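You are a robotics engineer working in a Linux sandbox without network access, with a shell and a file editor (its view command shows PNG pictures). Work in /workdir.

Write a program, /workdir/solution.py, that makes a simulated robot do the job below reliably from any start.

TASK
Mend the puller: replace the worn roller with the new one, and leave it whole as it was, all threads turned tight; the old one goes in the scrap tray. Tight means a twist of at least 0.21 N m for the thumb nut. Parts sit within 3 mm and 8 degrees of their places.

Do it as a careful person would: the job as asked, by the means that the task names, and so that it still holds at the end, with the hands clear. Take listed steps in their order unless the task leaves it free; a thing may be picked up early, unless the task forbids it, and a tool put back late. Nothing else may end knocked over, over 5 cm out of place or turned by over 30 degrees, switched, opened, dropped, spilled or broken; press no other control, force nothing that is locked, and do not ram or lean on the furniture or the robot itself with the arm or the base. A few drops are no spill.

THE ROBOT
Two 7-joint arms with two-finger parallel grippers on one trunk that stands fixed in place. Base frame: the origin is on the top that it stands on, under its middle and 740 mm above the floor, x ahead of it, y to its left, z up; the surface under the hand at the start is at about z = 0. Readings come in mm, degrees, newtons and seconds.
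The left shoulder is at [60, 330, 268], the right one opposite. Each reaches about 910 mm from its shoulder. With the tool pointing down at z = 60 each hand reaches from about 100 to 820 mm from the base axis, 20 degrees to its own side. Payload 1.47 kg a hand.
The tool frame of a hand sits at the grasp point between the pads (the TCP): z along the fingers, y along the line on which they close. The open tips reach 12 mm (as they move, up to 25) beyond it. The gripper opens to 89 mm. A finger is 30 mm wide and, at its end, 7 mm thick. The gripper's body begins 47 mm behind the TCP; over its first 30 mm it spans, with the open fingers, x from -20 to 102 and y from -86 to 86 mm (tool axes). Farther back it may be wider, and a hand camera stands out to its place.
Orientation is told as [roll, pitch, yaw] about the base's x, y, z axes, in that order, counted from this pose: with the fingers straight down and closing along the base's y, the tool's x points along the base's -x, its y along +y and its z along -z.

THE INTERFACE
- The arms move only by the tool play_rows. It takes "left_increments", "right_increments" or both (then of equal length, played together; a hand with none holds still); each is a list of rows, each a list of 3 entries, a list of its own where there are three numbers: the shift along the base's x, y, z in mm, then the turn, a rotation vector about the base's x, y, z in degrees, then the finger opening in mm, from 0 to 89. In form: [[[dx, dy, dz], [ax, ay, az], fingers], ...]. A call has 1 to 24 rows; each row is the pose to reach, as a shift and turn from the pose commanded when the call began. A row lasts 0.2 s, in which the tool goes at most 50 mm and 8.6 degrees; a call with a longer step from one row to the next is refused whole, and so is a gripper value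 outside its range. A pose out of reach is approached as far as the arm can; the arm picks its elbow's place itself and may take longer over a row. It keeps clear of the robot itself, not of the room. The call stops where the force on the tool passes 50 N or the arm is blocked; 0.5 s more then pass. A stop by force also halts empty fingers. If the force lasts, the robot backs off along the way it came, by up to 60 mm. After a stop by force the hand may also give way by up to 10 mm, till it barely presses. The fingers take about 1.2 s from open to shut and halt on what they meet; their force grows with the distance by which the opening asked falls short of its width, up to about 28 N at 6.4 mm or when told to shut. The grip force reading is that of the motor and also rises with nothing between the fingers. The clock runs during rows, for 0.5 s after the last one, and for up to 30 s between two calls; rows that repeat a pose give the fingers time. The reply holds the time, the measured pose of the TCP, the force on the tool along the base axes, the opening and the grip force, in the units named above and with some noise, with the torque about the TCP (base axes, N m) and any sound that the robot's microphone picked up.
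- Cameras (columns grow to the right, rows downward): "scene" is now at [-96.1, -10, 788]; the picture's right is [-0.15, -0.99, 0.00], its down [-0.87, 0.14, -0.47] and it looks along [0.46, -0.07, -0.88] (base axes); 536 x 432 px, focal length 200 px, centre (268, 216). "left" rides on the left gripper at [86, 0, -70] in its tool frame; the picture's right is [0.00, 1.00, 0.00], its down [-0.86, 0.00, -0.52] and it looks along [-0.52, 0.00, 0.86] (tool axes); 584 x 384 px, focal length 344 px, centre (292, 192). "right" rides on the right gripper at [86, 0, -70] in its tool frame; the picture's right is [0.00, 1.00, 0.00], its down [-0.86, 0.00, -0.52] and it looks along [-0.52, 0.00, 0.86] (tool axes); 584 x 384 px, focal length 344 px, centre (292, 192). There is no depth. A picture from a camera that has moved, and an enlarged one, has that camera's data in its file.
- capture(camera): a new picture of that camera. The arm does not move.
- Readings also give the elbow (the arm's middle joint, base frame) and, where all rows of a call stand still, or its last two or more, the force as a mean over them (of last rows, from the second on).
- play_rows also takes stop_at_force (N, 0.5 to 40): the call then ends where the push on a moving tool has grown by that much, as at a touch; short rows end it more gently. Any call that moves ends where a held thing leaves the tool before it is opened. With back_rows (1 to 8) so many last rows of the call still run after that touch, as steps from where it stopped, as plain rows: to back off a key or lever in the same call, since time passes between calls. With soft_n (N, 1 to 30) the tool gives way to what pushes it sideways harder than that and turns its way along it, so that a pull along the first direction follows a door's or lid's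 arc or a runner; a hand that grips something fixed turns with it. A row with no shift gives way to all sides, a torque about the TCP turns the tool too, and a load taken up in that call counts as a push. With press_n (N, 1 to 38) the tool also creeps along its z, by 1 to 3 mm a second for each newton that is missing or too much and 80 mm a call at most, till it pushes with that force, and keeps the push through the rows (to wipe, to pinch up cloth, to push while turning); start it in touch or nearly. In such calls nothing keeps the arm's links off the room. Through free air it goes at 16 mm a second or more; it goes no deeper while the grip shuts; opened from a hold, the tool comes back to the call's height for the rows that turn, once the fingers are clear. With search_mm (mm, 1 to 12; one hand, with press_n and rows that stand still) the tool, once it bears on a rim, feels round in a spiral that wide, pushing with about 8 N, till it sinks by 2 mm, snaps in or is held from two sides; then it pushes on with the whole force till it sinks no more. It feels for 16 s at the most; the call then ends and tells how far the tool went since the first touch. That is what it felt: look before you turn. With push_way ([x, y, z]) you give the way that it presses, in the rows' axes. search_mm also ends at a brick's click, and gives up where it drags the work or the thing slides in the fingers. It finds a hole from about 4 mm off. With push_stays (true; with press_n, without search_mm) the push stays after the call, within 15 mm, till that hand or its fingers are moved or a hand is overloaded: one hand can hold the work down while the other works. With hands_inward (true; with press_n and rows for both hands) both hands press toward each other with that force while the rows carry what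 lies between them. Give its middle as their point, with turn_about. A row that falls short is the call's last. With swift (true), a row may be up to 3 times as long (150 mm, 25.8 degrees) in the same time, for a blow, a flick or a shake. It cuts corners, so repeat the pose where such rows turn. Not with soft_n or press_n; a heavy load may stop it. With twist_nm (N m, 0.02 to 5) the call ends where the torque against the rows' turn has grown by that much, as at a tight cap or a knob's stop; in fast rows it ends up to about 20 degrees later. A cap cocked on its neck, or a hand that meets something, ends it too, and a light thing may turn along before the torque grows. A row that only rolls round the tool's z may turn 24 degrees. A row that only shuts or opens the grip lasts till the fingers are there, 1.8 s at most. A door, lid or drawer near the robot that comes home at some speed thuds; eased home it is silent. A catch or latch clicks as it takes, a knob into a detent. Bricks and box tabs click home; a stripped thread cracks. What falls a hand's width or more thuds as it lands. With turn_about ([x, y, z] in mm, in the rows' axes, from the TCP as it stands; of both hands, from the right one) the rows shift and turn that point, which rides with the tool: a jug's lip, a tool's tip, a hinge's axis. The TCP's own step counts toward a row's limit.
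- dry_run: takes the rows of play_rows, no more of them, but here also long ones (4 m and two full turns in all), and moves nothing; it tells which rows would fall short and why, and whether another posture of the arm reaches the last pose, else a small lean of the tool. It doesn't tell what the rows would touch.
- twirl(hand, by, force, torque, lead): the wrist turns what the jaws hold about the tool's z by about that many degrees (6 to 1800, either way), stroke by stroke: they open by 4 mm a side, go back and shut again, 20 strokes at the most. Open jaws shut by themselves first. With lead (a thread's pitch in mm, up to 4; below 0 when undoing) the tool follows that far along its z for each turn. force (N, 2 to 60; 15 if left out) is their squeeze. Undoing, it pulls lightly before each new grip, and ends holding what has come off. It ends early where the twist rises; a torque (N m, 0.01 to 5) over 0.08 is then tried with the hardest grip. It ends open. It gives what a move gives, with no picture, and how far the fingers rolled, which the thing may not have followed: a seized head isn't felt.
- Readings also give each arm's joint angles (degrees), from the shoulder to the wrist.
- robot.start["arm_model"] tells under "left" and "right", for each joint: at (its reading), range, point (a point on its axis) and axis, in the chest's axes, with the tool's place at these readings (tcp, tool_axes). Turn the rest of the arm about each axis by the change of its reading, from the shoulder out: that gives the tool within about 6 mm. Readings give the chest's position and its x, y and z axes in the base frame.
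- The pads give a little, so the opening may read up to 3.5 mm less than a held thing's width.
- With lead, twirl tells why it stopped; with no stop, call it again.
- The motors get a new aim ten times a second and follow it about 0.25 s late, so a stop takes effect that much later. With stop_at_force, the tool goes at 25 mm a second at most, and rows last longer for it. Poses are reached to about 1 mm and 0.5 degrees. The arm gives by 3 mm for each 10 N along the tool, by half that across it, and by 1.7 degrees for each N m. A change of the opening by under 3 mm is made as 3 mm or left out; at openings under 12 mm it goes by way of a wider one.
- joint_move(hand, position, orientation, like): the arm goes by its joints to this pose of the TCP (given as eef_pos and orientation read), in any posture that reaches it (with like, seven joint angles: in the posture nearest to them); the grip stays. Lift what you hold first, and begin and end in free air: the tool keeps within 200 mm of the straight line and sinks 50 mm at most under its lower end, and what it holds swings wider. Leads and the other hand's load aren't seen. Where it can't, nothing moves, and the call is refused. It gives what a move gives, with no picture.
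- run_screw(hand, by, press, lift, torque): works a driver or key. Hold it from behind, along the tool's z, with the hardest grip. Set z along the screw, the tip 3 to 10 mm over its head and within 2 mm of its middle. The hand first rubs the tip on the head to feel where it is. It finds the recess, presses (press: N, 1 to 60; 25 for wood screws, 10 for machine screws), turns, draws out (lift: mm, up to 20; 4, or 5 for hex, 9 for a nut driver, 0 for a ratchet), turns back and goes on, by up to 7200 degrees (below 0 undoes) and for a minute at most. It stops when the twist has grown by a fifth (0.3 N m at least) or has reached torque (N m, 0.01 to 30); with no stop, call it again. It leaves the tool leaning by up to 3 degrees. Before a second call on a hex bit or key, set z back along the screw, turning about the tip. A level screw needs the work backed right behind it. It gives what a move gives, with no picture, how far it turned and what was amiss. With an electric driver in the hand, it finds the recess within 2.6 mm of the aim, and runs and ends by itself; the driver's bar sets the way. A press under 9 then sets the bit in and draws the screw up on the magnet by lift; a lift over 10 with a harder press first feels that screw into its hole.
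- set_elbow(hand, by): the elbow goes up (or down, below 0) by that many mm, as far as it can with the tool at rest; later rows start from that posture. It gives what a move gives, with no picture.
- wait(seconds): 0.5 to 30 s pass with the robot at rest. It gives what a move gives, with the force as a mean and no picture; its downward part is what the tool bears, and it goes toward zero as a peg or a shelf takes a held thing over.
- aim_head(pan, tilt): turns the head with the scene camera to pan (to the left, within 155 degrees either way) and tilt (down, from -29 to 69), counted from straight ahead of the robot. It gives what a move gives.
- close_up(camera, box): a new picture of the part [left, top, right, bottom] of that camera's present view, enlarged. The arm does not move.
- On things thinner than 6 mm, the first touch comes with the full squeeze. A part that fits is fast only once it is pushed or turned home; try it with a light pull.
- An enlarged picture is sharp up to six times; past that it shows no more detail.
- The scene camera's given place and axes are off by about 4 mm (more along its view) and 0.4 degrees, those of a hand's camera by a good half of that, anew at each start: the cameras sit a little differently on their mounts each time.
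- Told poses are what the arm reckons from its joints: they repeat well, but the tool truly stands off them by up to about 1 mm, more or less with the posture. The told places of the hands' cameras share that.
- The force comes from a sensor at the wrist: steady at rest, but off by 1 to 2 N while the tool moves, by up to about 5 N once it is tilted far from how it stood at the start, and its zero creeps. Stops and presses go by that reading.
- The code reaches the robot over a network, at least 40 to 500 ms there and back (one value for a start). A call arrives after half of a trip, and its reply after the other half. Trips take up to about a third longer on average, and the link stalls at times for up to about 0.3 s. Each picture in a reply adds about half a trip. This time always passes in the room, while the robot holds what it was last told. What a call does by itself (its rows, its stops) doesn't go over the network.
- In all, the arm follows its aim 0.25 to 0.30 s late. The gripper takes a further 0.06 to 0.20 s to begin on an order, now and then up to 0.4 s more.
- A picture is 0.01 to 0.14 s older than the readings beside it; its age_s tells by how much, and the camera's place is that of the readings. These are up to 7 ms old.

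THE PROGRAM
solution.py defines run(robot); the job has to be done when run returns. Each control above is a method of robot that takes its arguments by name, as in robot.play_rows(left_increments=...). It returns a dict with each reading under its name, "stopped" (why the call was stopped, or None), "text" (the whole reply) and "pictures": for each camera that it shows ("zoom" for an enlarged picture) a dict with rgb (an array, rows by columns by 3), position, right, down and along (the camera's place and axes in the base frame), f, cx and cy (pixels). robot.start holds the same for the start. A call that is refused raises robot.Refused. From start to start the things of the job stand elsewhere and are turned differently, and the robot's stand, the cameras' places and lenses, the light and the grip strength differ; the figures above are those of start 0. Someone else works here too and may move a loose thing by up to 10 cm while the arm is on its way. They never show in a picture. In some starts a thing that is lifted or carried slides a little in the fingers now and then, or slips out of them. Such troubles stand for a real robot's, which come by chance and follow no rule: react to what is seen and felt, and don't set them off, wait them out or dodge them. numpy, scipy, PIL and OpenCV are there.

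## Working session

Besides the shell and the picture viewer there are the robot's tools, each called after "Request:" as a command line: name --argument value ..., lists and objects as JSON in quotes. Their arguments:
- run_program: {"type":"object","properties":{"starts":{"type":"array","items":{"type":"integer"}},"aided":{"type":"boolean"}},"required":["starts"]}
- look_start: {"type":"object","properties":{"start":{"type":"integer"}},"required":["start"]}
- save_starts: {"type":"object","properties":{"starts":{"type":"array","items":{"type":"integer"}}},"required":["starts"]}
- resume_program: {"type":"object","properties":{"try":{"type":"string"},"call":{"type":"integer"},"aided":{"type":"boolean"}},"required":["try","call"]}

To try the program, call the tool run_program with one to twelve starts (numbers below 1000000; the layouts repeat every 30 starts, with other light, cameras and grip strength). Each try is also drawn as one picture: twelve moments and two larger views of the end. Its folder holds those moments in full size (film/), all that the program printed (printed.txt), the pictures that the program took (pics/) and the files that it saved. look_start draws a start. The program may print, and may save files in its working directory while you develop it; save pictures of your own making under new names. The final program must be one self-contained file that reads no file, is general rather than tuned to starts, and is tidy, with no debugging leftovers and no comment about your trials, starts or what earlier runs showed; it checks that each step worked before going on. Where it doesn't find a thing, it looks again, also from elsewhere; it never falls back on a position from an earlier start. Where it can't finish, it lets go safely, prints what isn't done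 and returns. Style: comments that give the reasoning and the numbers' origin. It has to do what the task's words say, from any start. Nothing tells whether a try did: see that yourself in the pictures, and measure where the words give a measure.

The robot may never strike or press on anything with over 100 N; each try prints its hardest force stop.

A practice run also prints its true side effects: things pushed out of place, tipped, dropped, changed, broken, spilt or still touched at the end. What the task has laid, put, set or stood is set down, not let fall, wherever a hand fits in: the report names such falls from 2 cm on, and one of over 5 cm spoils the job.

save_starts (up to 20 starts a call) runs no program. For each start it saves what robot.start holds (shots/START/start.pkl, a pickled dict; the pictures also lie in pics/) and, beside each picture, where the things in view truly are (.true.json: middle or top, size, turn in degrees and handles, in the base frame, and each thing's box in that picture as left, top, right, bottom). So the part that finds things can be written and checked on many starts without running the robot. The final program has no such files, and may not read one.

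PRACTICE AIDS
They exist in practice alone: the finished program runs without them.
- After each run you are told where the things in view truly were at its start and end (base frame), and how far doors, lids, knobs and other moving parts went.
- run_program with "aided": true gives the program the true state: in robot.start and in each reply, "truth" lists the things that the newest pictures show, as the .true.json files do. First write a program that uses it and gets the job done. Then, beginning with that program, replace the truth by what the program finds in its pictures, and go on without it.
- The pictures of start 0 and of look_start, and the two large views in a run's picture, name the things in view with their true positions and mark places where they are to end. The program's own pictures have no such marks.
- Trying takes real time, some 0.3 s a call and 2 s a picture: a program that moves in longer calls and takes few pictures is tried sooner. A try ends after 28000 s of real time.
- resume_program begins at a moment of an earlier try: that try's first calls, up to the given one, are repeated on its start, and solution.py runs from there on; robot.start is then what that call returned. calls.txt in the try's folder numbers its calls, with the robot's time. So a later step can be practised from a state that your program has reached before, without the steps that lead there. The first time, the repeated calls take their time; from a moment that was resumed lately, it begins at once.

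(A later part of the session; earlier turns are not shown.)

View /tmp/m.png

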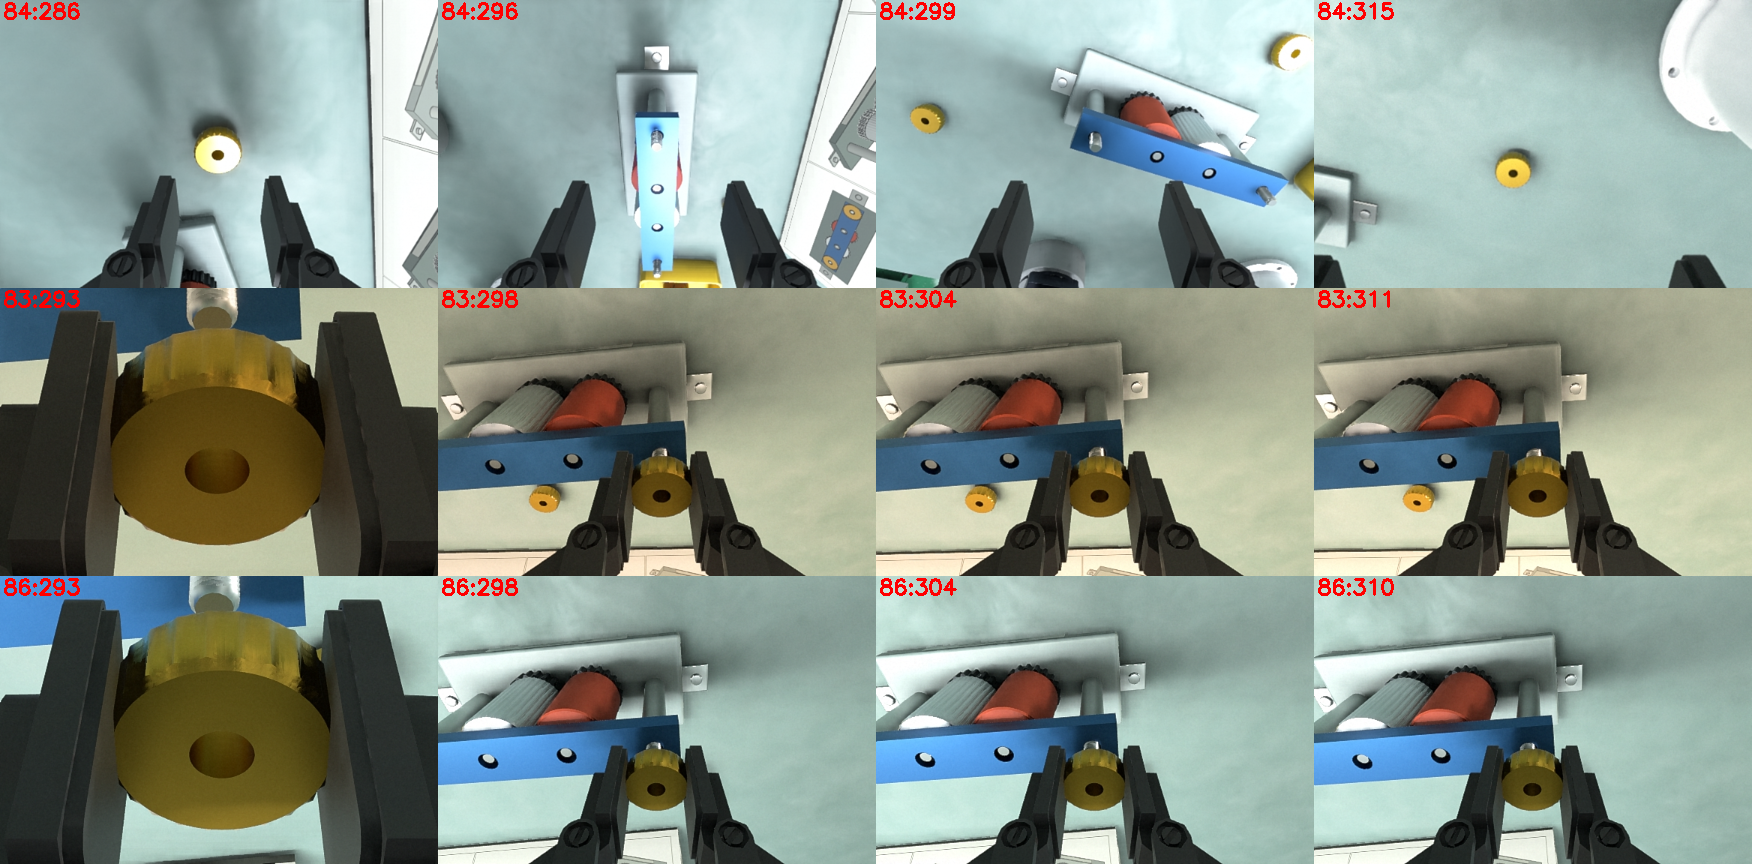

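Request:
run_program --starts '[95,96,97,98,99,100,101,102,103,104,105,106]'

```text
start 95: the program ran to its end; ended at 824 s after 417 calls; force stops 0; side effects: none; picture: runs/045_start95/film.png
truly, at the start (base frame, mm): knurled roller middle [280.0, -13.0, 52.0], turned -90.0 degrees; new roller middle [147.0, -3.0, 30.0], turned -35.0 degrees; bearing bridge middle [280.0, 10.0, 89.0], turned -90.0 degrees; thumb nut middle [280.0, 82.0, 102.0], turned -90.0 degrees; thumb nut middle [280.0, -62.0, 102.0], turned -90.0 degrees; worn roller middle [280.0, 33.0, 52.0], turned -90.0 degrees; scrap tray top [310.0, -260.0, 4.0], turned -94.0 degrees; scrap tray middle [310.0, -260.0, 20.0], turned -94.0 degrees; film puller leaflet middle [523.0, 17.0, 133.0], turned -81.0 degrees
truly, at the end (base frame, mm): knurled roller middle [280.0, -13.0, 52.0], turned -90.0 degrees; new roller middle [280.0, 33.0, 52.0], turned 29.0 degrees; bearing bridge middle [280.0, 11.0, 89.0], turned -90.0 degrees; thumb nut middle [280.0, 82.0, 102.0], turned 7.0 degrees; thumb nut middle [280.0, -62.0, 102.0], turned -5.0 degrees; worn roller middle [308.0, -263.0, 34.0], turned -94.0 degrees; scrap tray top [310.0, -260.0, 4.0], turned -94.0 degrees; rod rest middle [250.0, 1045.0, 10.0], turned -90.0 degrees
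The puller is mended.

start 96: the program ran to its end; ended at 1162 s after 493 calls; force stops 0; side effects: none; picture: runs/045_start96/film.png
truly, at the start (base frame, mm): knurled roller middle [230.0, -13.0, 52.0], turned -90.0 degrees; new roller middle [346.0, 89.0, 30.0], turned -91.0 degrees; bearing bridge middle [230.0, 10.0, 89.0], turned -90.0 degrees; thumb nut middle [230.0, 82.0, 102.0], turned -90.0 degrees; thumb nut middle [230.0, -62.0, 102.0], turned -90.0 degrees; worn roller middle [230.0, 33.0, 52.0], turned -90.0 degrees; scrap tray top [260.0, -260.0, 4.0], turned -94.0 degrees; scrap tray middle [260.0, -260.0, 20.0], turned -94.0 degrees; film puller leaflet middle [555.0, -30.0, 133.0], turned -90.0 degrees
truly, at the end (base frame, mm): knurled roller middle [230.0, -13.0, 52.0], turned -90.0 degrees; new roller middle [230.0, 33.0, 52.0], turned 29.0 degrees; bearing bridge middle [230.0, 10.0, 89.0], turned -90.0 degrees; thumb nut middle [230.0, 82.0, 102.0], turned -119.0 degrees; thumb nut middle [230.0, -62.0, 102.0], turned 1.0 degrees; worn roller middle [259.0, -255.0, 34.0], turned -94.0 degrees; scrap tray top [260.0, -260.0, 4.0], turned -94.0 degrees
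The puller is mended.

start 97: the program ran to its end; ended at 846 s after 376 calls; force stops 0; side effects: none; picture: runs/045_start97/film.png
truly, at the start (base frame, mm): knurled roller middle [230.0, 37.0, 52.0], turned -90.0 degrees; new roller middle [119.0, 133.0, 30.0], turned -68.0 degrees; bearing bridge middle [230.0, 60.0, 89.0], turned -90.0 degrees; thumb nut middle [230.0, 132.0, 102.0], turned -90.0 degrees; thumb nut middle [230.0, -12.0, 102.0], turned -90.0 degrees; worn roller middle [230.0, 83.0, 52.0], turned -90.0 degrees; scrap tray top [260.0, -210.0, 4.0], turned -94.0 degrees; film puller leaflet middle [497.0, -73.0, 133.0], turned -80.0 degrees; scrap tray middle [260.0, -210.0, 20.0], turned -94.0 degrees
truly, at the end (base frame, mm): knurled roller middle [230.0, 37.0, 52.0], turned -90.0 degrees; new roller middle [230.0, 83.0, 52.0], turned -90.0 degrees; bearing bridge middle [230.0, 60.0, 89.0], turned -90.0 degrees; thumb nut middle [230.0, 132.0, 102.0], turned 19.0 degrees; thumb nut middle [230.0, -12.0, 102.0], turned -52.0 degrees; worn roller middle [259.0, -207.0, 34.0], turned -94.0 degrees; scrap tray top [260.0, -210.0, 4.0], turned -94.0 degrees
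The puller is mended.

start 98: the program ran to its end; ended at 1595 s after 859 calls; force stops 0; side effects: none; picture: runs/045_start98/film.png
truly, at the start (base frame, mm): knurled roller middle [280.0, 37.0, 52.0], turned -90.0 degrees; new roller middle [233.0, 251.0, 30.0], turned 120.0 degrees; bearing bridge middle [280.0, 60.0, 89.0], turned -90.0 degrees; thumb nut middle [280.0, 132.0, 102.0], turned -90.0 degrees; thumb nut middle [280.0, -12.0, 102.0], turned -90.0 degrees; worn roller middle [280.0, 83.0, 52.0], turned -90.0 degrees; scrap tray top [310.0, -210.0, 4.0], turned -94.0 degrees; film puller leaflet middle [579.0, -42.0, 133.0], turned -91.0 degrees; scrap tray middle [310.0, -210.0, 20.0], turned -94.0 degrees
truly, at the end (base frame, mm): knurled roller middle [280.0, 37.0, 52.0], turned -90.0 degrees; new roller middle [280.0, 82.0, 52.0], turned 89.0 degrees; bearing bridge middle [280.0, 60.0, 89.0], turned -90.0 degrees; thumb nut middle [280.0, 132.0, 102.0], turned 83.0 degrees; thumb nut middle [280.0, -12.0, 102.0], turned 0.0 degrees; worn roller middle [309.0, -209.0, 34.0], turned -94.0 degrees; scrap tray top [312.0, -212.0, 4.0], turned -95.0 degrees
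The puller is mended.

start 99: the program ran to its end; ended at 1031 s after 483 calls; force stops 0; side effects: none; picture: runs/045_start99/film.png
truly, at the start (base frame, mm): knurled roller middle [280.0, -13.0, 52.0], turned -90.0 degrees; new roller middle [222.0, 196.0, 30.0], turned 32.0 degrees; bearing bridge middle [280.0, 10.0, 89.0], turned -90.0 degrees; thumb nut middle [280.0, 82.0, 102.0], turned -90.0 degrees; thumb nut middle [280.0, -62.0, 102.0], turned -90.0 degrees; worn roller middle [280.0, 33.0, 52.0], turned -90.0 degrees; scrap tray top [310.0, -260.0, 4.0], turned -94.0 degrees; film puller leaflet middle [507.0, 53.0, 133.0], turned -95.0 degrees; scrap tray middle [310.0, -260.0, 20.0], turned -94.0 degrees
truly, at the end (base frame, mm): knurled roller middle [280.0, -13.0, 52.0], turned -90.0 degrees; new roller middle [280.0, 32.0, 52.0], turned 28.0 degrees; bearing bridge middle [280.0, 10.0, 89.0], turned -90.0 degrees; thumb nut middle [280.0, 82.0, 102.0], turned 105.0 degrees; thumb nut middle [280.0, -62.0, 102.0], turned -11.0 degrees; worn roller middle [310.0, -258.0, 34.0], turned -94.0 degrees; scrap tray top [310.0, -260.0, 4.0], turned -94.0 degrees; hinge rod middle [267.0, 1039.0, 19.0], turned -90.0 degrees; rod rest middle [250.0, 1045.0, 10.0], turned -90.0 degrees
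The puller is mended.

start 100: the program ran to its end; ended at 738 s after 370 calls; force stops 0; side effects: none; picture: runs/045_start100/film.png
truly, at the start (base frame, mm): knurled roller middle [280.0, -113.0, 52.0], turned -90.0 degrees; new roller middle [138.0, 65.0, 30.0], turned 122.0 degrees; bearing bridge middle [280.0, -90.0, 89.0], turned -90.0 degrees; thumb nut middle [280.0, -18.0, 102.0], turned -90.0 degrees; thumb nut middle [280.0, -162.0, 102.0], turned -90.0 degrees; worn roller middle [280.0, -67.0, 52.0], turned -90.0 degrees; scrap tray top [310.0, -360.0, 4.0], turned -94.0 degrees; film puller leaflet middle [545.0, -56.0, 133.0], turned -74.0 degrees; scrap tray middle [310.0, -360.0, 20.0], turned -94.0 degrees
truly, at the end (base frame, mm): knurled roller middle [280.0, -113.0, 52.0], turned -90.0 degrees; new roller middle [280.0, -67.0, 52.0], turned 152.0 degrees; bearing bridge middle [280.0, -89.0, 89.0], turned -90.0 degrees; thumb nut middle [280.0, -18.0, 102.0], turned 10.0 degrees; thumb nut middle [280.0, -162.0, 102.0], turned -20.0 degrees; worn roller middle [314.0, -358.0, 34.0], turned 89.0 degrees; scrap tray top [310.0, -360.0, 4.0], turned -94.0 degrees; hinge rod middle [199.0, 939.0, 19.0], turned -90.0 degrees; hinge rod middle [233.0, 939.0, 19.0], turned -90.0 degrees; hinge rod middle [267.0, 939.0, 19.0], turned -90.0 degrees; rod rest middle [250.0, 945.0, 10.0], turned -90.0 degrees
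The puller is mended.

start 101: the program ran to its end; ended at 828 s after 379 calls; force stops 0; side effects: none; picture: runs/045_start101/film.png
truly, at the start (base frame, mm): knurled roller middle [230.0, 37.0, 52.0], turned -90.0 degrees; new roller middle [276.0, 317.0, 30.0], turned -110.0 degrees; bearing bridge middle [230.0, 60.0, 89.0], turned -90.0 degrees; thumb nut middle [230.0, 132.0, 102.0], turned -90.0 degrees; thumb nut middle [230.0, -12.0, 102.0], turned -90.0 degrees; worn roller middle [230.0, 83.0, 52.0], turned -90.0 degrees; scrap tray top [260.0, -210.0, 4.0], turned -94.0 degrees; scrap tray middle [260.0, -210.0, 20.0], turned -94.0 degrees; film puller leaflet middle [524.0, 141.0, 133.0], turned -80.0 degrees
truly, at the end (base frame, mm): knurled roller middle [230.0, 37.0, 52.0], turned -90.0 degrees; new roller middle [230.0, 83.0, 52.0], turned -90.0 degrees; bearing bridge middle [231.0, 60.0, 89.0], turned -90.0 degrees; thumb nut middle [230.0, 132.0, 102.0], turned 16.0 degrees; thumb nut middle [230.0, -12.0, 102.0], turned 1.0 degrees; worn roller middle [257.0, -210.0, 34.0], turned -94.0 degrees; scrap tray top [260.0, -210.0, 4.0], turned -94.0 degrees
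The puller is mended.

start 102: the program ran to its end; ended at 977 s after 460 calls; force stops 0; side effects: none; picture: runs/045_start102/film.png
truly, at the start (base frame, mm): knurled roller middle [330.0, -63.0, 52.0], turned -90.0 degrees; new roller middle [435.0, -41.0, 30.0], turned -122.0 degrees; bearing bridge middle [330.0, -40.0, 89.0], turned -90.0 degrees; thumb nut middle [330.0, 32.0, 102.0], turned -90.0 degrees; thumb nut middle [330.0, -112.0, 102.0], turned -90.0 degrees; worn roller middle [330.0, -17.0, 52.0], turned -90.0 degrees; scrap tray top [360.0, -310.0, 4.0], turned -94.0 degrees; scrap tray middle [360.0, -310.0, 20.0], turned -94.0 degrees
truly, at the end (base frame, mm): knurled roller middle [330.0, -63.0, 52.0], turned -90.0 degrees; new roller middle [330.0, -17.0, 52.0], turned -90.0 degrees; bearing bridge middle [330.0, -40.0, 89.0], turned -90.0 degrees; thumb nut middle [330.0, 32.0, 102.0], turned -15.0 degrees; thumb nut middle [330.0, -112.0, 102.0], turned -48.0 degrees; worn roller middle [361.0, -308.0, 34.0], turned -95.0 degrees; scrap tray top [360.0, -310.0, 4.0], turned -94.0 degrees
The puller is mended.

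start 103: the program ran to its end; ended at 814 s after 366 calls; force stops 0; side effects: none; picture: runs/045_start103/film.png
truly, at the start (base frame, mm): knurled roller middle [330.0, -63.0, 52.0], turned -90.0 degrees; new roller middle [380.0, 119.0, 30.0], turned 108.0 degrees; bearing bridge middle [330.0, -40.0, 89.0], turned -90.0 degrees; thumb nut middle [330.0, 32.0, 102.0], turned -90.0 degrees; thumb nut middle [330.0, -112.0, 102.0], turned -90.0 degrees; worn roller middle [330.0, -17.0, 52.0], turned -90.0 degrees; scrap tray top [360.0, -310.0, 4.0], turned -94.0 degrees; film puller leaflet middle [620.0, -5.0, 133.0], turned -81.0 degrees; scrap tray middle [360.0, -310.0, 20.0], turned -94.0 degrees
truly, at the end (base frame, mm): knurled roller middle [330.0, -63.0, 52.0], turned -90.0 degrees; new roller middle [330.0, -17.0, 52.0], turned 149.0 degrees; bearing bridge middle [331.0, -40.0, 89.0], turned -90.0 degrees; thumb nut middle [330.0, 32.0, 102.0], turned 1.0 degrees; thumb nut middle [330.0, -112.0, 102.0], turned -21.0 degrees; worn roller middle [360.0, -310.0, 34.0], turned -96.0 degrees; scrap tray top [360.0, -310.0, 4.0], turned -94.0 degrees; hinge rod middle [249.0, 989.0, 19.0], turned -90.0 degrees; hinge rod middle [283.0, 989.0, 19.0], turned -90.0 degrees; rod rest middle [300.0, 995.0, 10.0], turned -90.0 degrees
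The puller is mended.

start 104: the program ran to its end; ended at 1033 s after 430 calls; force stops 0; side effects: none; picture: runs/045_start104/film.png
truly, at the start (base frame, mm): knurled roller middle [280.0, -13.0, 52.0], turned -90.0 degrees; new roller middle [142.0, 114.0, 30.0], turned -132.0 degrees; bearing bridge middle [280.0, 10.0, 89.0], turned -90.0 degrees; thumb nut middle [280.0, 82.0, 102.0], turned -90.0 degrees; thumb nut middle [280.0, -62.0, 102.0], turned -90.0 degrees; worn roller middle [280.0, 33.0, 52.0], turned -90.0 degrees; scrap tray top [310.0, -260.0, 4.0], turned -94.0 degrees; scrap tray middle [310.0, -260.0, 20.0], turned -94.0 degrees; film puller leaflet middle [598.0, -72.0, 133.0], turned -91.0 degrees
truly, at the end (base frame, mm): knurled roller middle [280.0, -13.0, 52.0], turned -90.0 degrees; new roller middle [280.0, 33.0, 52.0], turned -90.0 degrees; bearing bridge middle [280.0, 11.0, 89.0], turned -90.0 degrees; thumb nut middle [280.0, 82.0, 102.0], turned 11.0 degrees; thumb nut middle [280.0, -62.0, 102.0], turned -12.0 degrees; worn roller middle [306.0, -259.0, 34.0], turned -94.0 degrees; scrap tray top [310.0, -260.0, 4.0], turned -94.0 degrees
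The puller is mended.

start 105: the program ran to its end; ended at 767 s after 375 calls; force stops 0; side effects: none; picture: runs/045_start105/film.png
truly, at the start (base frame, mm): knurled roller middle [230.0, 37.0, 52.0], turned -90.0 degrees; new roller middle [119.0, 32.0, 30.0], turned 168.0 degrees; bearing bridge middle [230.0, 60.0, 89.0], turned -90.0 degrees; thumb nut middle [230.0, 132.0, 102.0], turned -90.0 degrees; thumb nut middle [230.0, -12.0, 102.0], turned -90.0 degrees; worn roller middle [230.0, 83.0, 52.0], turned -90.0 degrees; scrap tray top [260.0, -210.0, 4.0], turned -94.0 degrees; film puller leaflet middle [513.0, 18.0, 133.0], turned -99.0 degrees; scrap tray middle [260.0, -210.0, 20.0], turned -94.0 degrees
truly, at the end (base frame, mm): knurled roller middle [230.0, 37.0, 52.0], turned -90.0 degrees; new roller middle [230.0, 82.0, 52.0], turned -150.0 degrees; bearing bridge middle [230.0, 61.0, 89.0], turned -90.0 degrees; thumb nut middle [230.0, 132.0, 102.0], turned 21.0 degrees; thumb nut middle [230.0, -12.0, 102.0], turned 3.0 degrees; worn roller middle [259.0, -208.0, 34.0], turned -94.0 degrees
The puller is mended.

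start 106: the program ran to its end; ended at 878 s after 419 calls; force stops 0; side effects: none; picture: runs/045_start106/film.png
truly, at the start (base frame, mm): knurled roller middle [280.0, 87.0, 52.0], turned -90.0 degrees; new roller middle [155.0, 236.0, 30.0], turned -115.0 degrees; bearing bridge middle [280.0, 110.0, 89.0], turned -90.0 degrees; thumb nut middle [280.0, 182.0, 102.0], turned -90.0 degrees; thumb nut middle [280.0, 38.0, 102.0], turned -90.0 degrees; worn roller middle [280.0, 133.0, 52.0], turned -90.0 degrees; scrap tray top [310.0, -160.0, 4.0], turned -94.0 degrees; film puller leaflet middle [533.0, 168.0, 133.0], turned -109.0 degrees; scrap tray middle [310.0, -160.0, 20.0], turned -94.0 degrees
truly, at the end (base frame, mm): knurled roller middle [280.0, 87.0, 52.0], turned -90.0 degrees; new roller middle [280.0, 133.0, 52.0], turned -31.0 degrees; bearing bridge middle [280.0, 111.0, 89.0], turned -90.0 degrees; thumb nut middle [280.0, 182.0, 102.0], turned 107.0 degrees; thumb nut middle [280.0, 38.0, 102.0], turned 0.0 degrees; worn roller middle [306.0, -153.0, 34.0], turned -94.0 degrees
The puller is mended.
```

```bash
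cd /workdir; md5sum solution.py old/final_044.py runs/045_start106/solution.py runs/044_start83/solution.py; for s in 95 96 97 98 99 100 101 102 103 104 105 106; do echo -n "$s: "; awk '{c[$4]++; if($4=="aim_head"||$4=="twirl") l=l" "substr($4,1,3)$1} END{print "captures",c["capture"],"close_ups",c["close_up"],"|",l}' runs/045_start$s/calls.txt; done; for s in 95 96 98 99 102 104 106; do echo "== $s"; ls runs/045_start$s/pics | grep png | awk -F_ '$1>45' | sed -e 's/.png//' -e 's/_right/r/' -e 's/_left/l/' -e 's/_zoom/z/' -e 's/_scene/S/' | tr '\n' ' '; echo; done
```

```text
600e1a6dd3e2aa558bdb7d8c243f4b7f  solution.py
600e1a6dd3e2aa558bdb7d8c243f4b7f  old/final_044.py
600e1a6dd3e2aa558bdb7d8c243f4b7f  runs/045_start106/solution.py
600e1a6dd3e2aa558bdb7d8c243f4b7f  runs/044_start83/solution.py
95: captures 36 close_ups 18 |  aim10 aim13 aim17 aim21 aim204 twi340 twi409
96: captures 37 close_ups 18 |  aim10 aim13 aim17 aim21 aim204 twi417 twi485
97: captures 26 close_ups 12 |  aim10 aim13 aim17 aim21 twi298 twi368
98: captures 99 close_ups 63 |  aim9 aim12 aim16 aim20 aim96 aim156 aim434 aim565 aim678 twi785 twi851
99: captures 43 close_ups 19 |  aim10 aim13 aim17 aim21 aim97 aim258 twi408 twi474
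100: captures 26 close_ups 12 |  aim8 aim11 aim15 aim19 twi296 twi362
101: captures 27 close_ups 13 |  aim10 aim13 aim17 aim21 twi302 twi371
102: captures 41 close_ups 20 |  aim9 aim12 aim16 aim20 aim206 aim303 twi383 twi452
103: captures 25 close_ups 11 |  aim9 aim12 aim16 aim20 twi292 twi358
104: captures 35 close_ups 18 |  aim11 aim14 aim18 aim22 twi356 twi422
105: captures 25 close_ups 11 |  aim11 aim14 aim18 aim22 twi296 twi361 twi366
106: captures 32 close_ups 15 |  aim9 aim12 aim16 aim20 twi345 twi411
== 95
203r 212r 216r 217z 222r 232r 234r 243S 244z 248r 249z 252r 253z 256r 257z 261r 262z 268r 277r 278z 287r 291r 298r 306r 308r 314r 317r 325r 333r 334z 336r 337z 381r 392r 398r 407r 408z 410r 411z 454r 
== 96
206r 215r 218r 219z 225r 235r 238r 245S 246z 250r 251z 254r 255z 258r 259z 263r 270r 288r 289z 295r 304r 305z 314r 318r 325r 334r 340r 343r 351r 359r 360z 418r 419z 421r 422z 464r 475r 481r 490r 491z 536r 
== 98
107r 109r 117S 118z 123r 124z 127r 128z 131r 132z 136r 141r 142z 145r 146z 149r 150z 159r 174r 177r 185S 186z 190r 193r 196r 200r 201z 204r 205z 208r 209z 214r 218r 219z 222r 223z 226r 227z 241r 242z 245r 246z 249r 250z 279r 280z 283r 284z 287r 288z 299r 300z 303r 304z 307r 308z 334r 335z 338r 339z 342r 343z 355r 356z 359r 360z 363r 364z 377r 378z 381r 382z 385r 386z 397r 398z 402r 403z 406r 407z 432r 433z 437r 438z 441r 442z 451r 471r 473r 481S 482z 486r 487z 490r 491z 494r 495z 580r 588r 591r 592z 598r 608r 610r 617S 618z 625l 626z 631l 632z 635l 636z 648r 649z 655r 664r 665z 667r 668z 677r 680r 688r 696r 702r 705r 712r 724r 726r 733S 734z 738r 739z 742r 743z 746r 747z 752r 761r 778r 785r 793r 794z 836r 847r 853r 861r 862z 904r 
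== 99
110r 112r 122S 123z 127r 128z 132r 133z 136r 137z 229r 240r 243r 244z 251r 260r 261z 271r 274r 282r 292r 294r 301S 302z 306r 307z 310r 311z 314r 315z 318r 326r 335r 341r 344r 353r 371r 378r 395r 402r 410r 411z 453r 464r 470r 478r 479z 522r 
== 102
205r 214r 218r 219z 224r 234r 236r 244S 245z 249r 250z 253r 254z 257r 258z 262r 263z 269r 278r 279z 290r 294r 301r 310r 316r 319r 327r 336r 338r 347S 348z 352r 353z 356r 357z 360r 361z 364r 372r 380r 381z 425r 435r 443r 450r 451z 497r 
== 104
206r 215r 218r 219z 226r 231r 232z 235r 236z 239r 240z 248r 269r 273r 274z 277r 278z 282r 283z 289r 299r 300z 310r 313r 320r 329r 335r 338r 346r 353r 354z 356r 357z 400r 410r 417r 425r 426z 469r 
== 106
203r 212r 216r 217z 223r 232r 233z 243r 246r 253r 264r 265z 269r 270z 273r 274z 280r 298r 304r 313r 319r 322r 330r 339r 340z 342r 343z 386r 397r 403r 412r 413z 456r 
```

View /workdir/runs/045_start98/film.png

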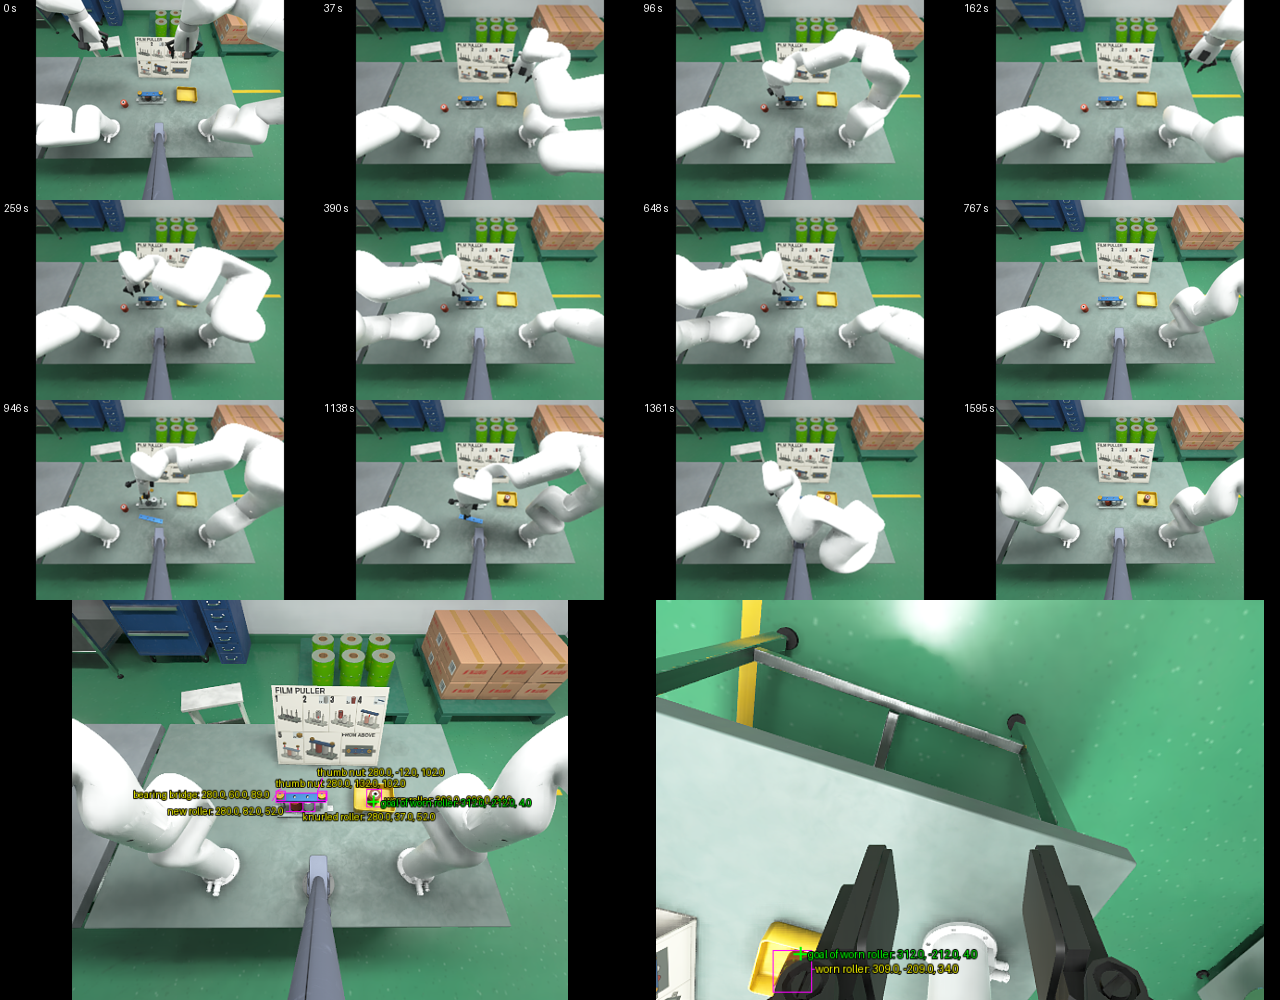

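```bash
cd /workdir && cat > /tmp/mm.py <<'E'
import cv2,numpy as np,glob,sys
def sheet(L,out,cols=4):
    ims=[]
    for s,n in L:
        im=cv2.resize(cv2.imread(glob.glob(f'/workdir/runs/045_start{s}/pics/{n:03d}_*.png')[0]),(400,263)); cv2.putText(im,f'{s}:{n}',(3,18),0,0.7,(0,0,255),2); ims.append(im)
    while len(ims)%cols: ims.append(0*ims[0])
    cv2.imwrite(out,np.vstack([np.hstack(ims[i:i+cols]) for i in range(0,len(ims),cols)]))
sheet([(98,n) for n in (109,124,128,132,159,177,201,205,280,338,433,451,473,487,610,626,726,739,761,904)],'/tmp/m.png')
sheet([(95,234),(95,249),(96,238),(96,251),(99,112),(99,128),(99,294),(99,307),(102,236),(102,250),(102,338),(102,353),(104,218),(104,226),(104,232),(104,274),(106,246),(106,253),(106,265),(106,280)],'/tmp/m2.png')
E
python /tmp/mm.py
```

```text
(no output)
```

View /tmp/m.png

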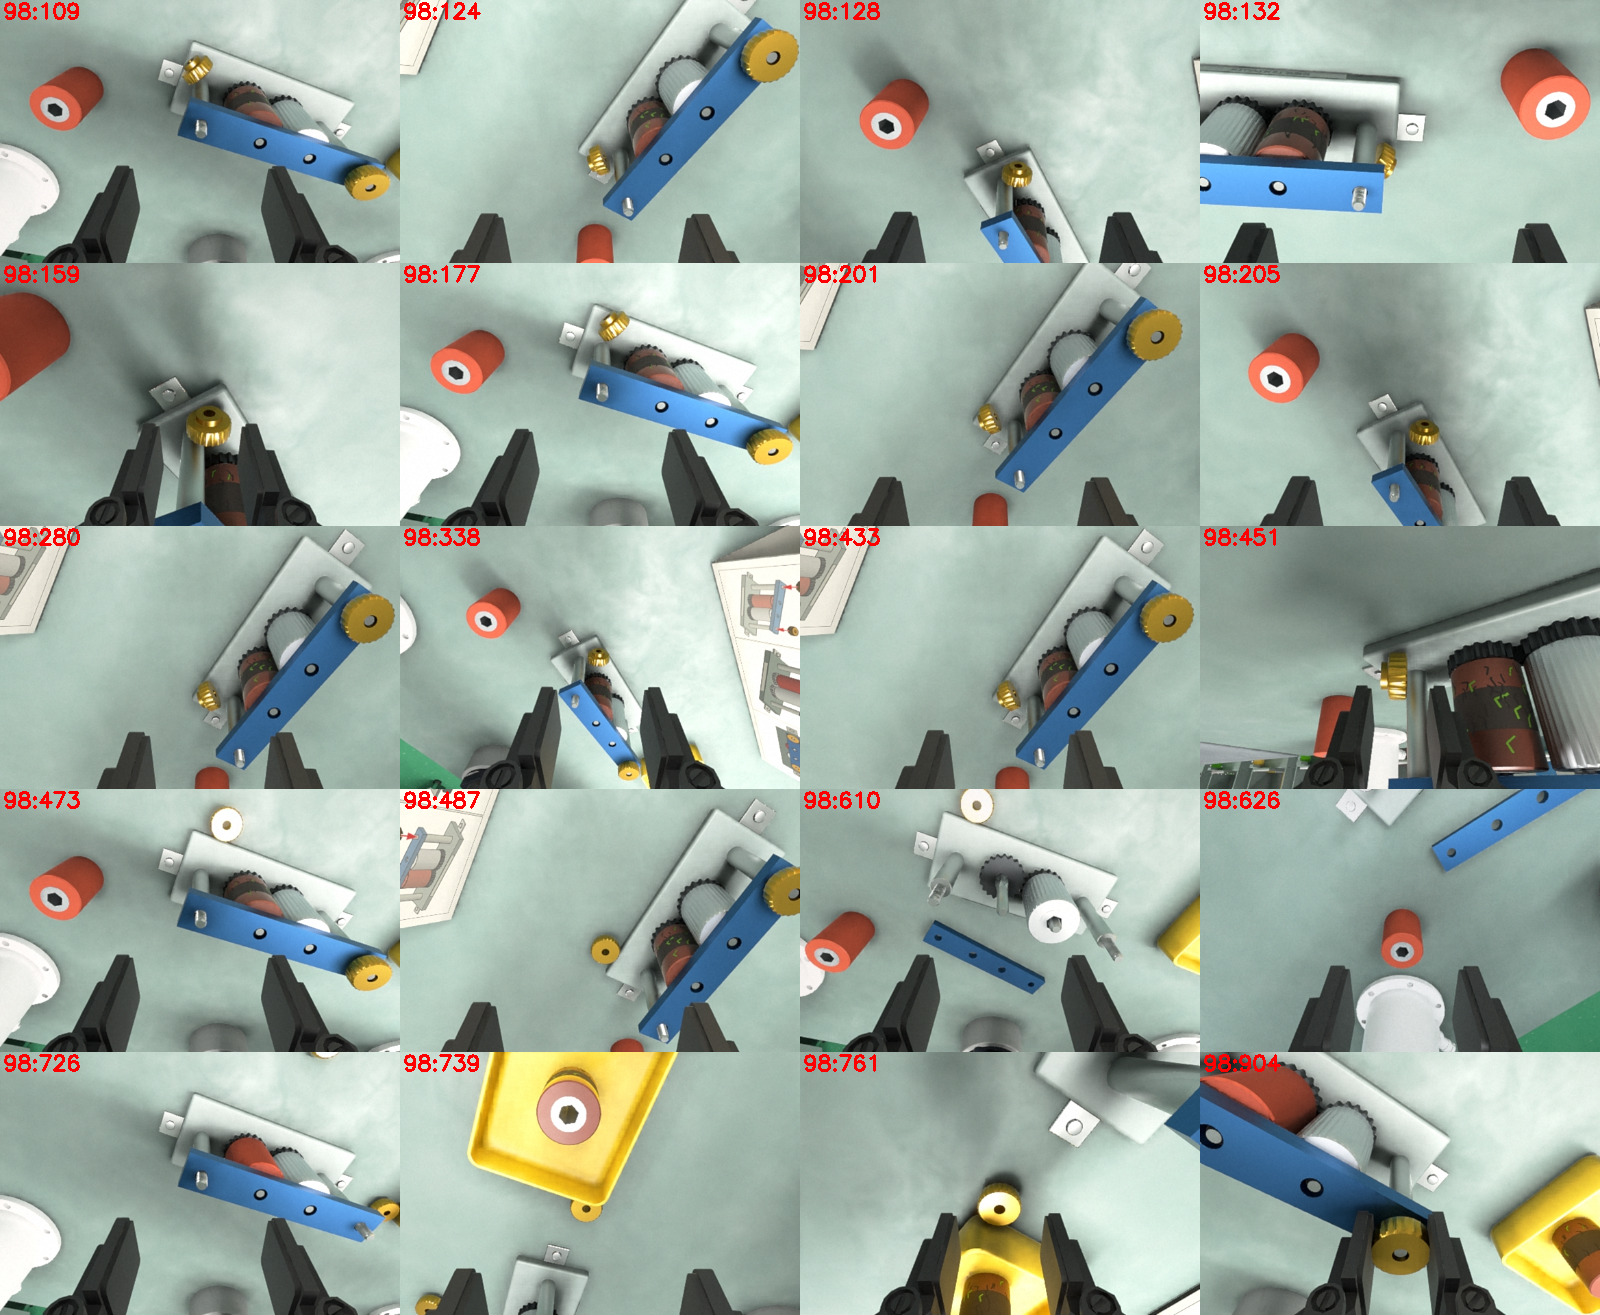

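View /tmp/m2.png

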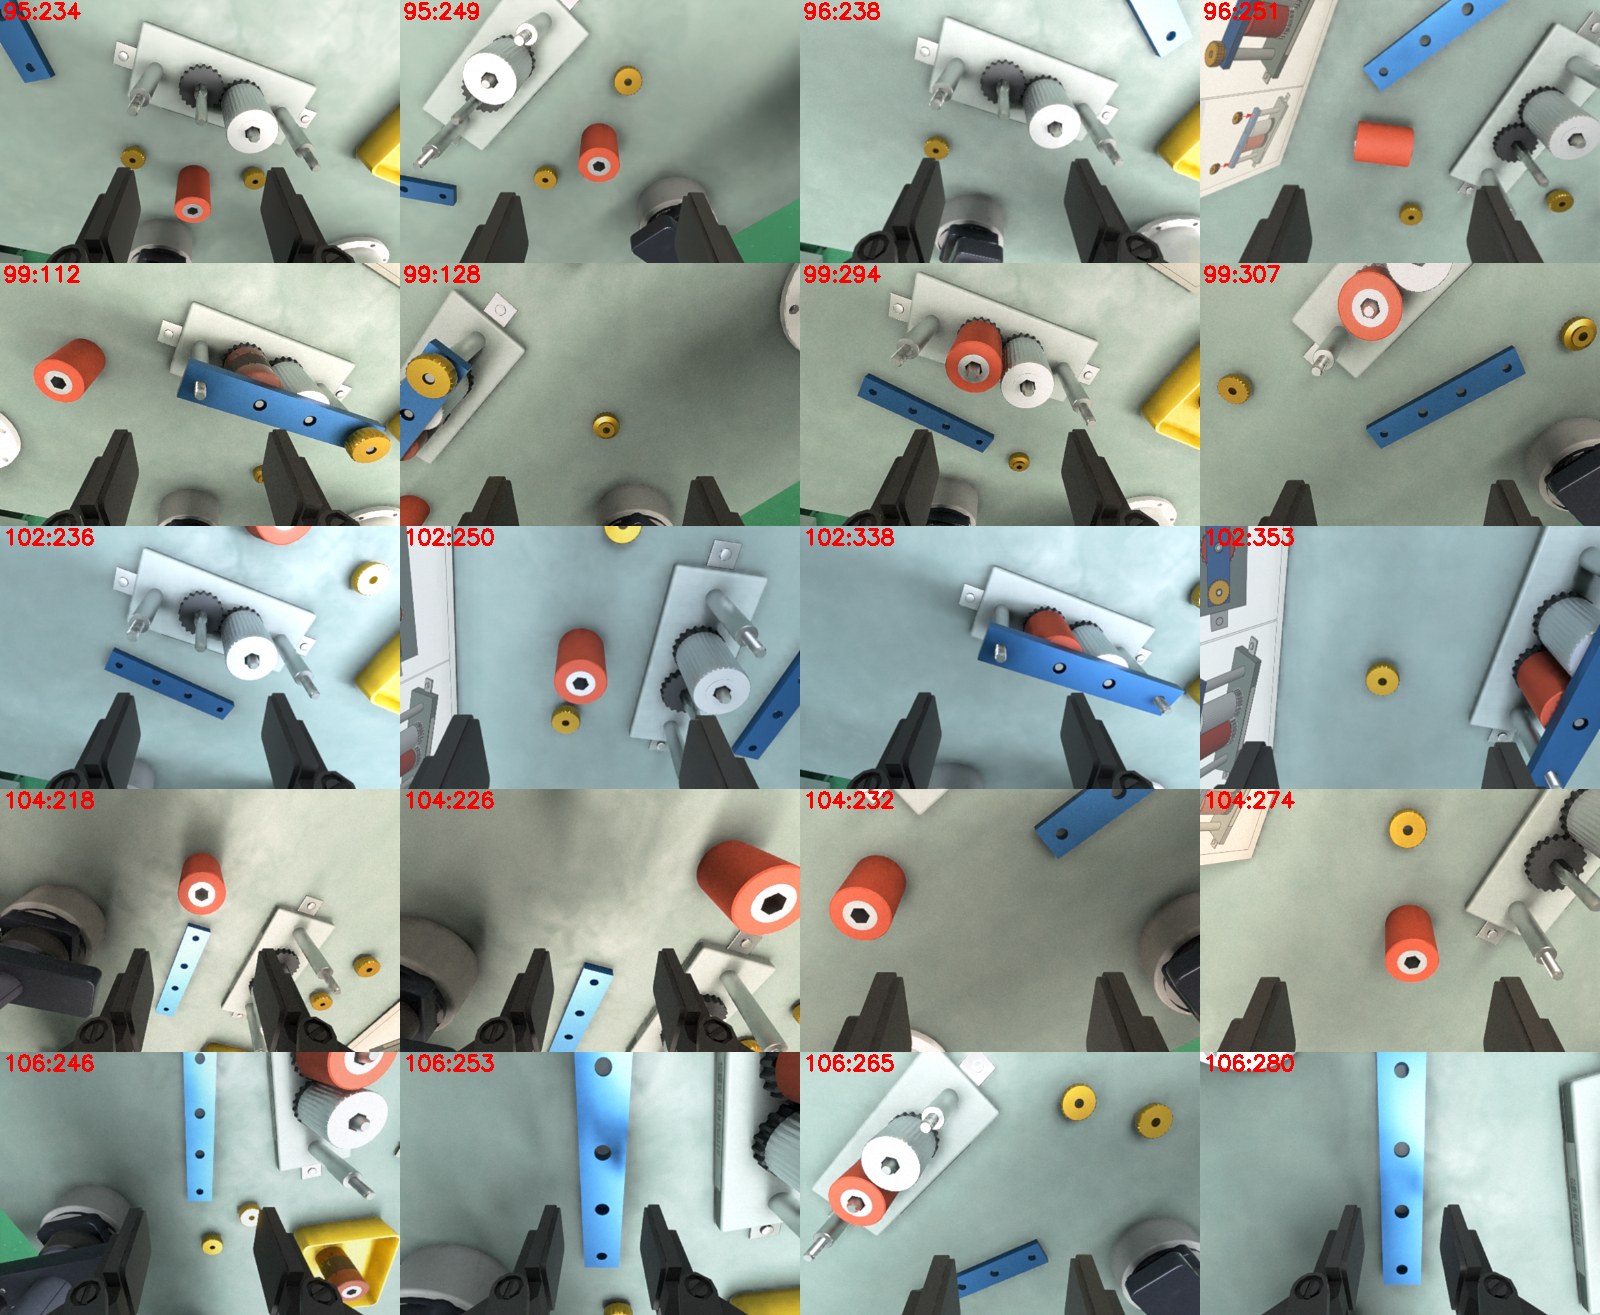

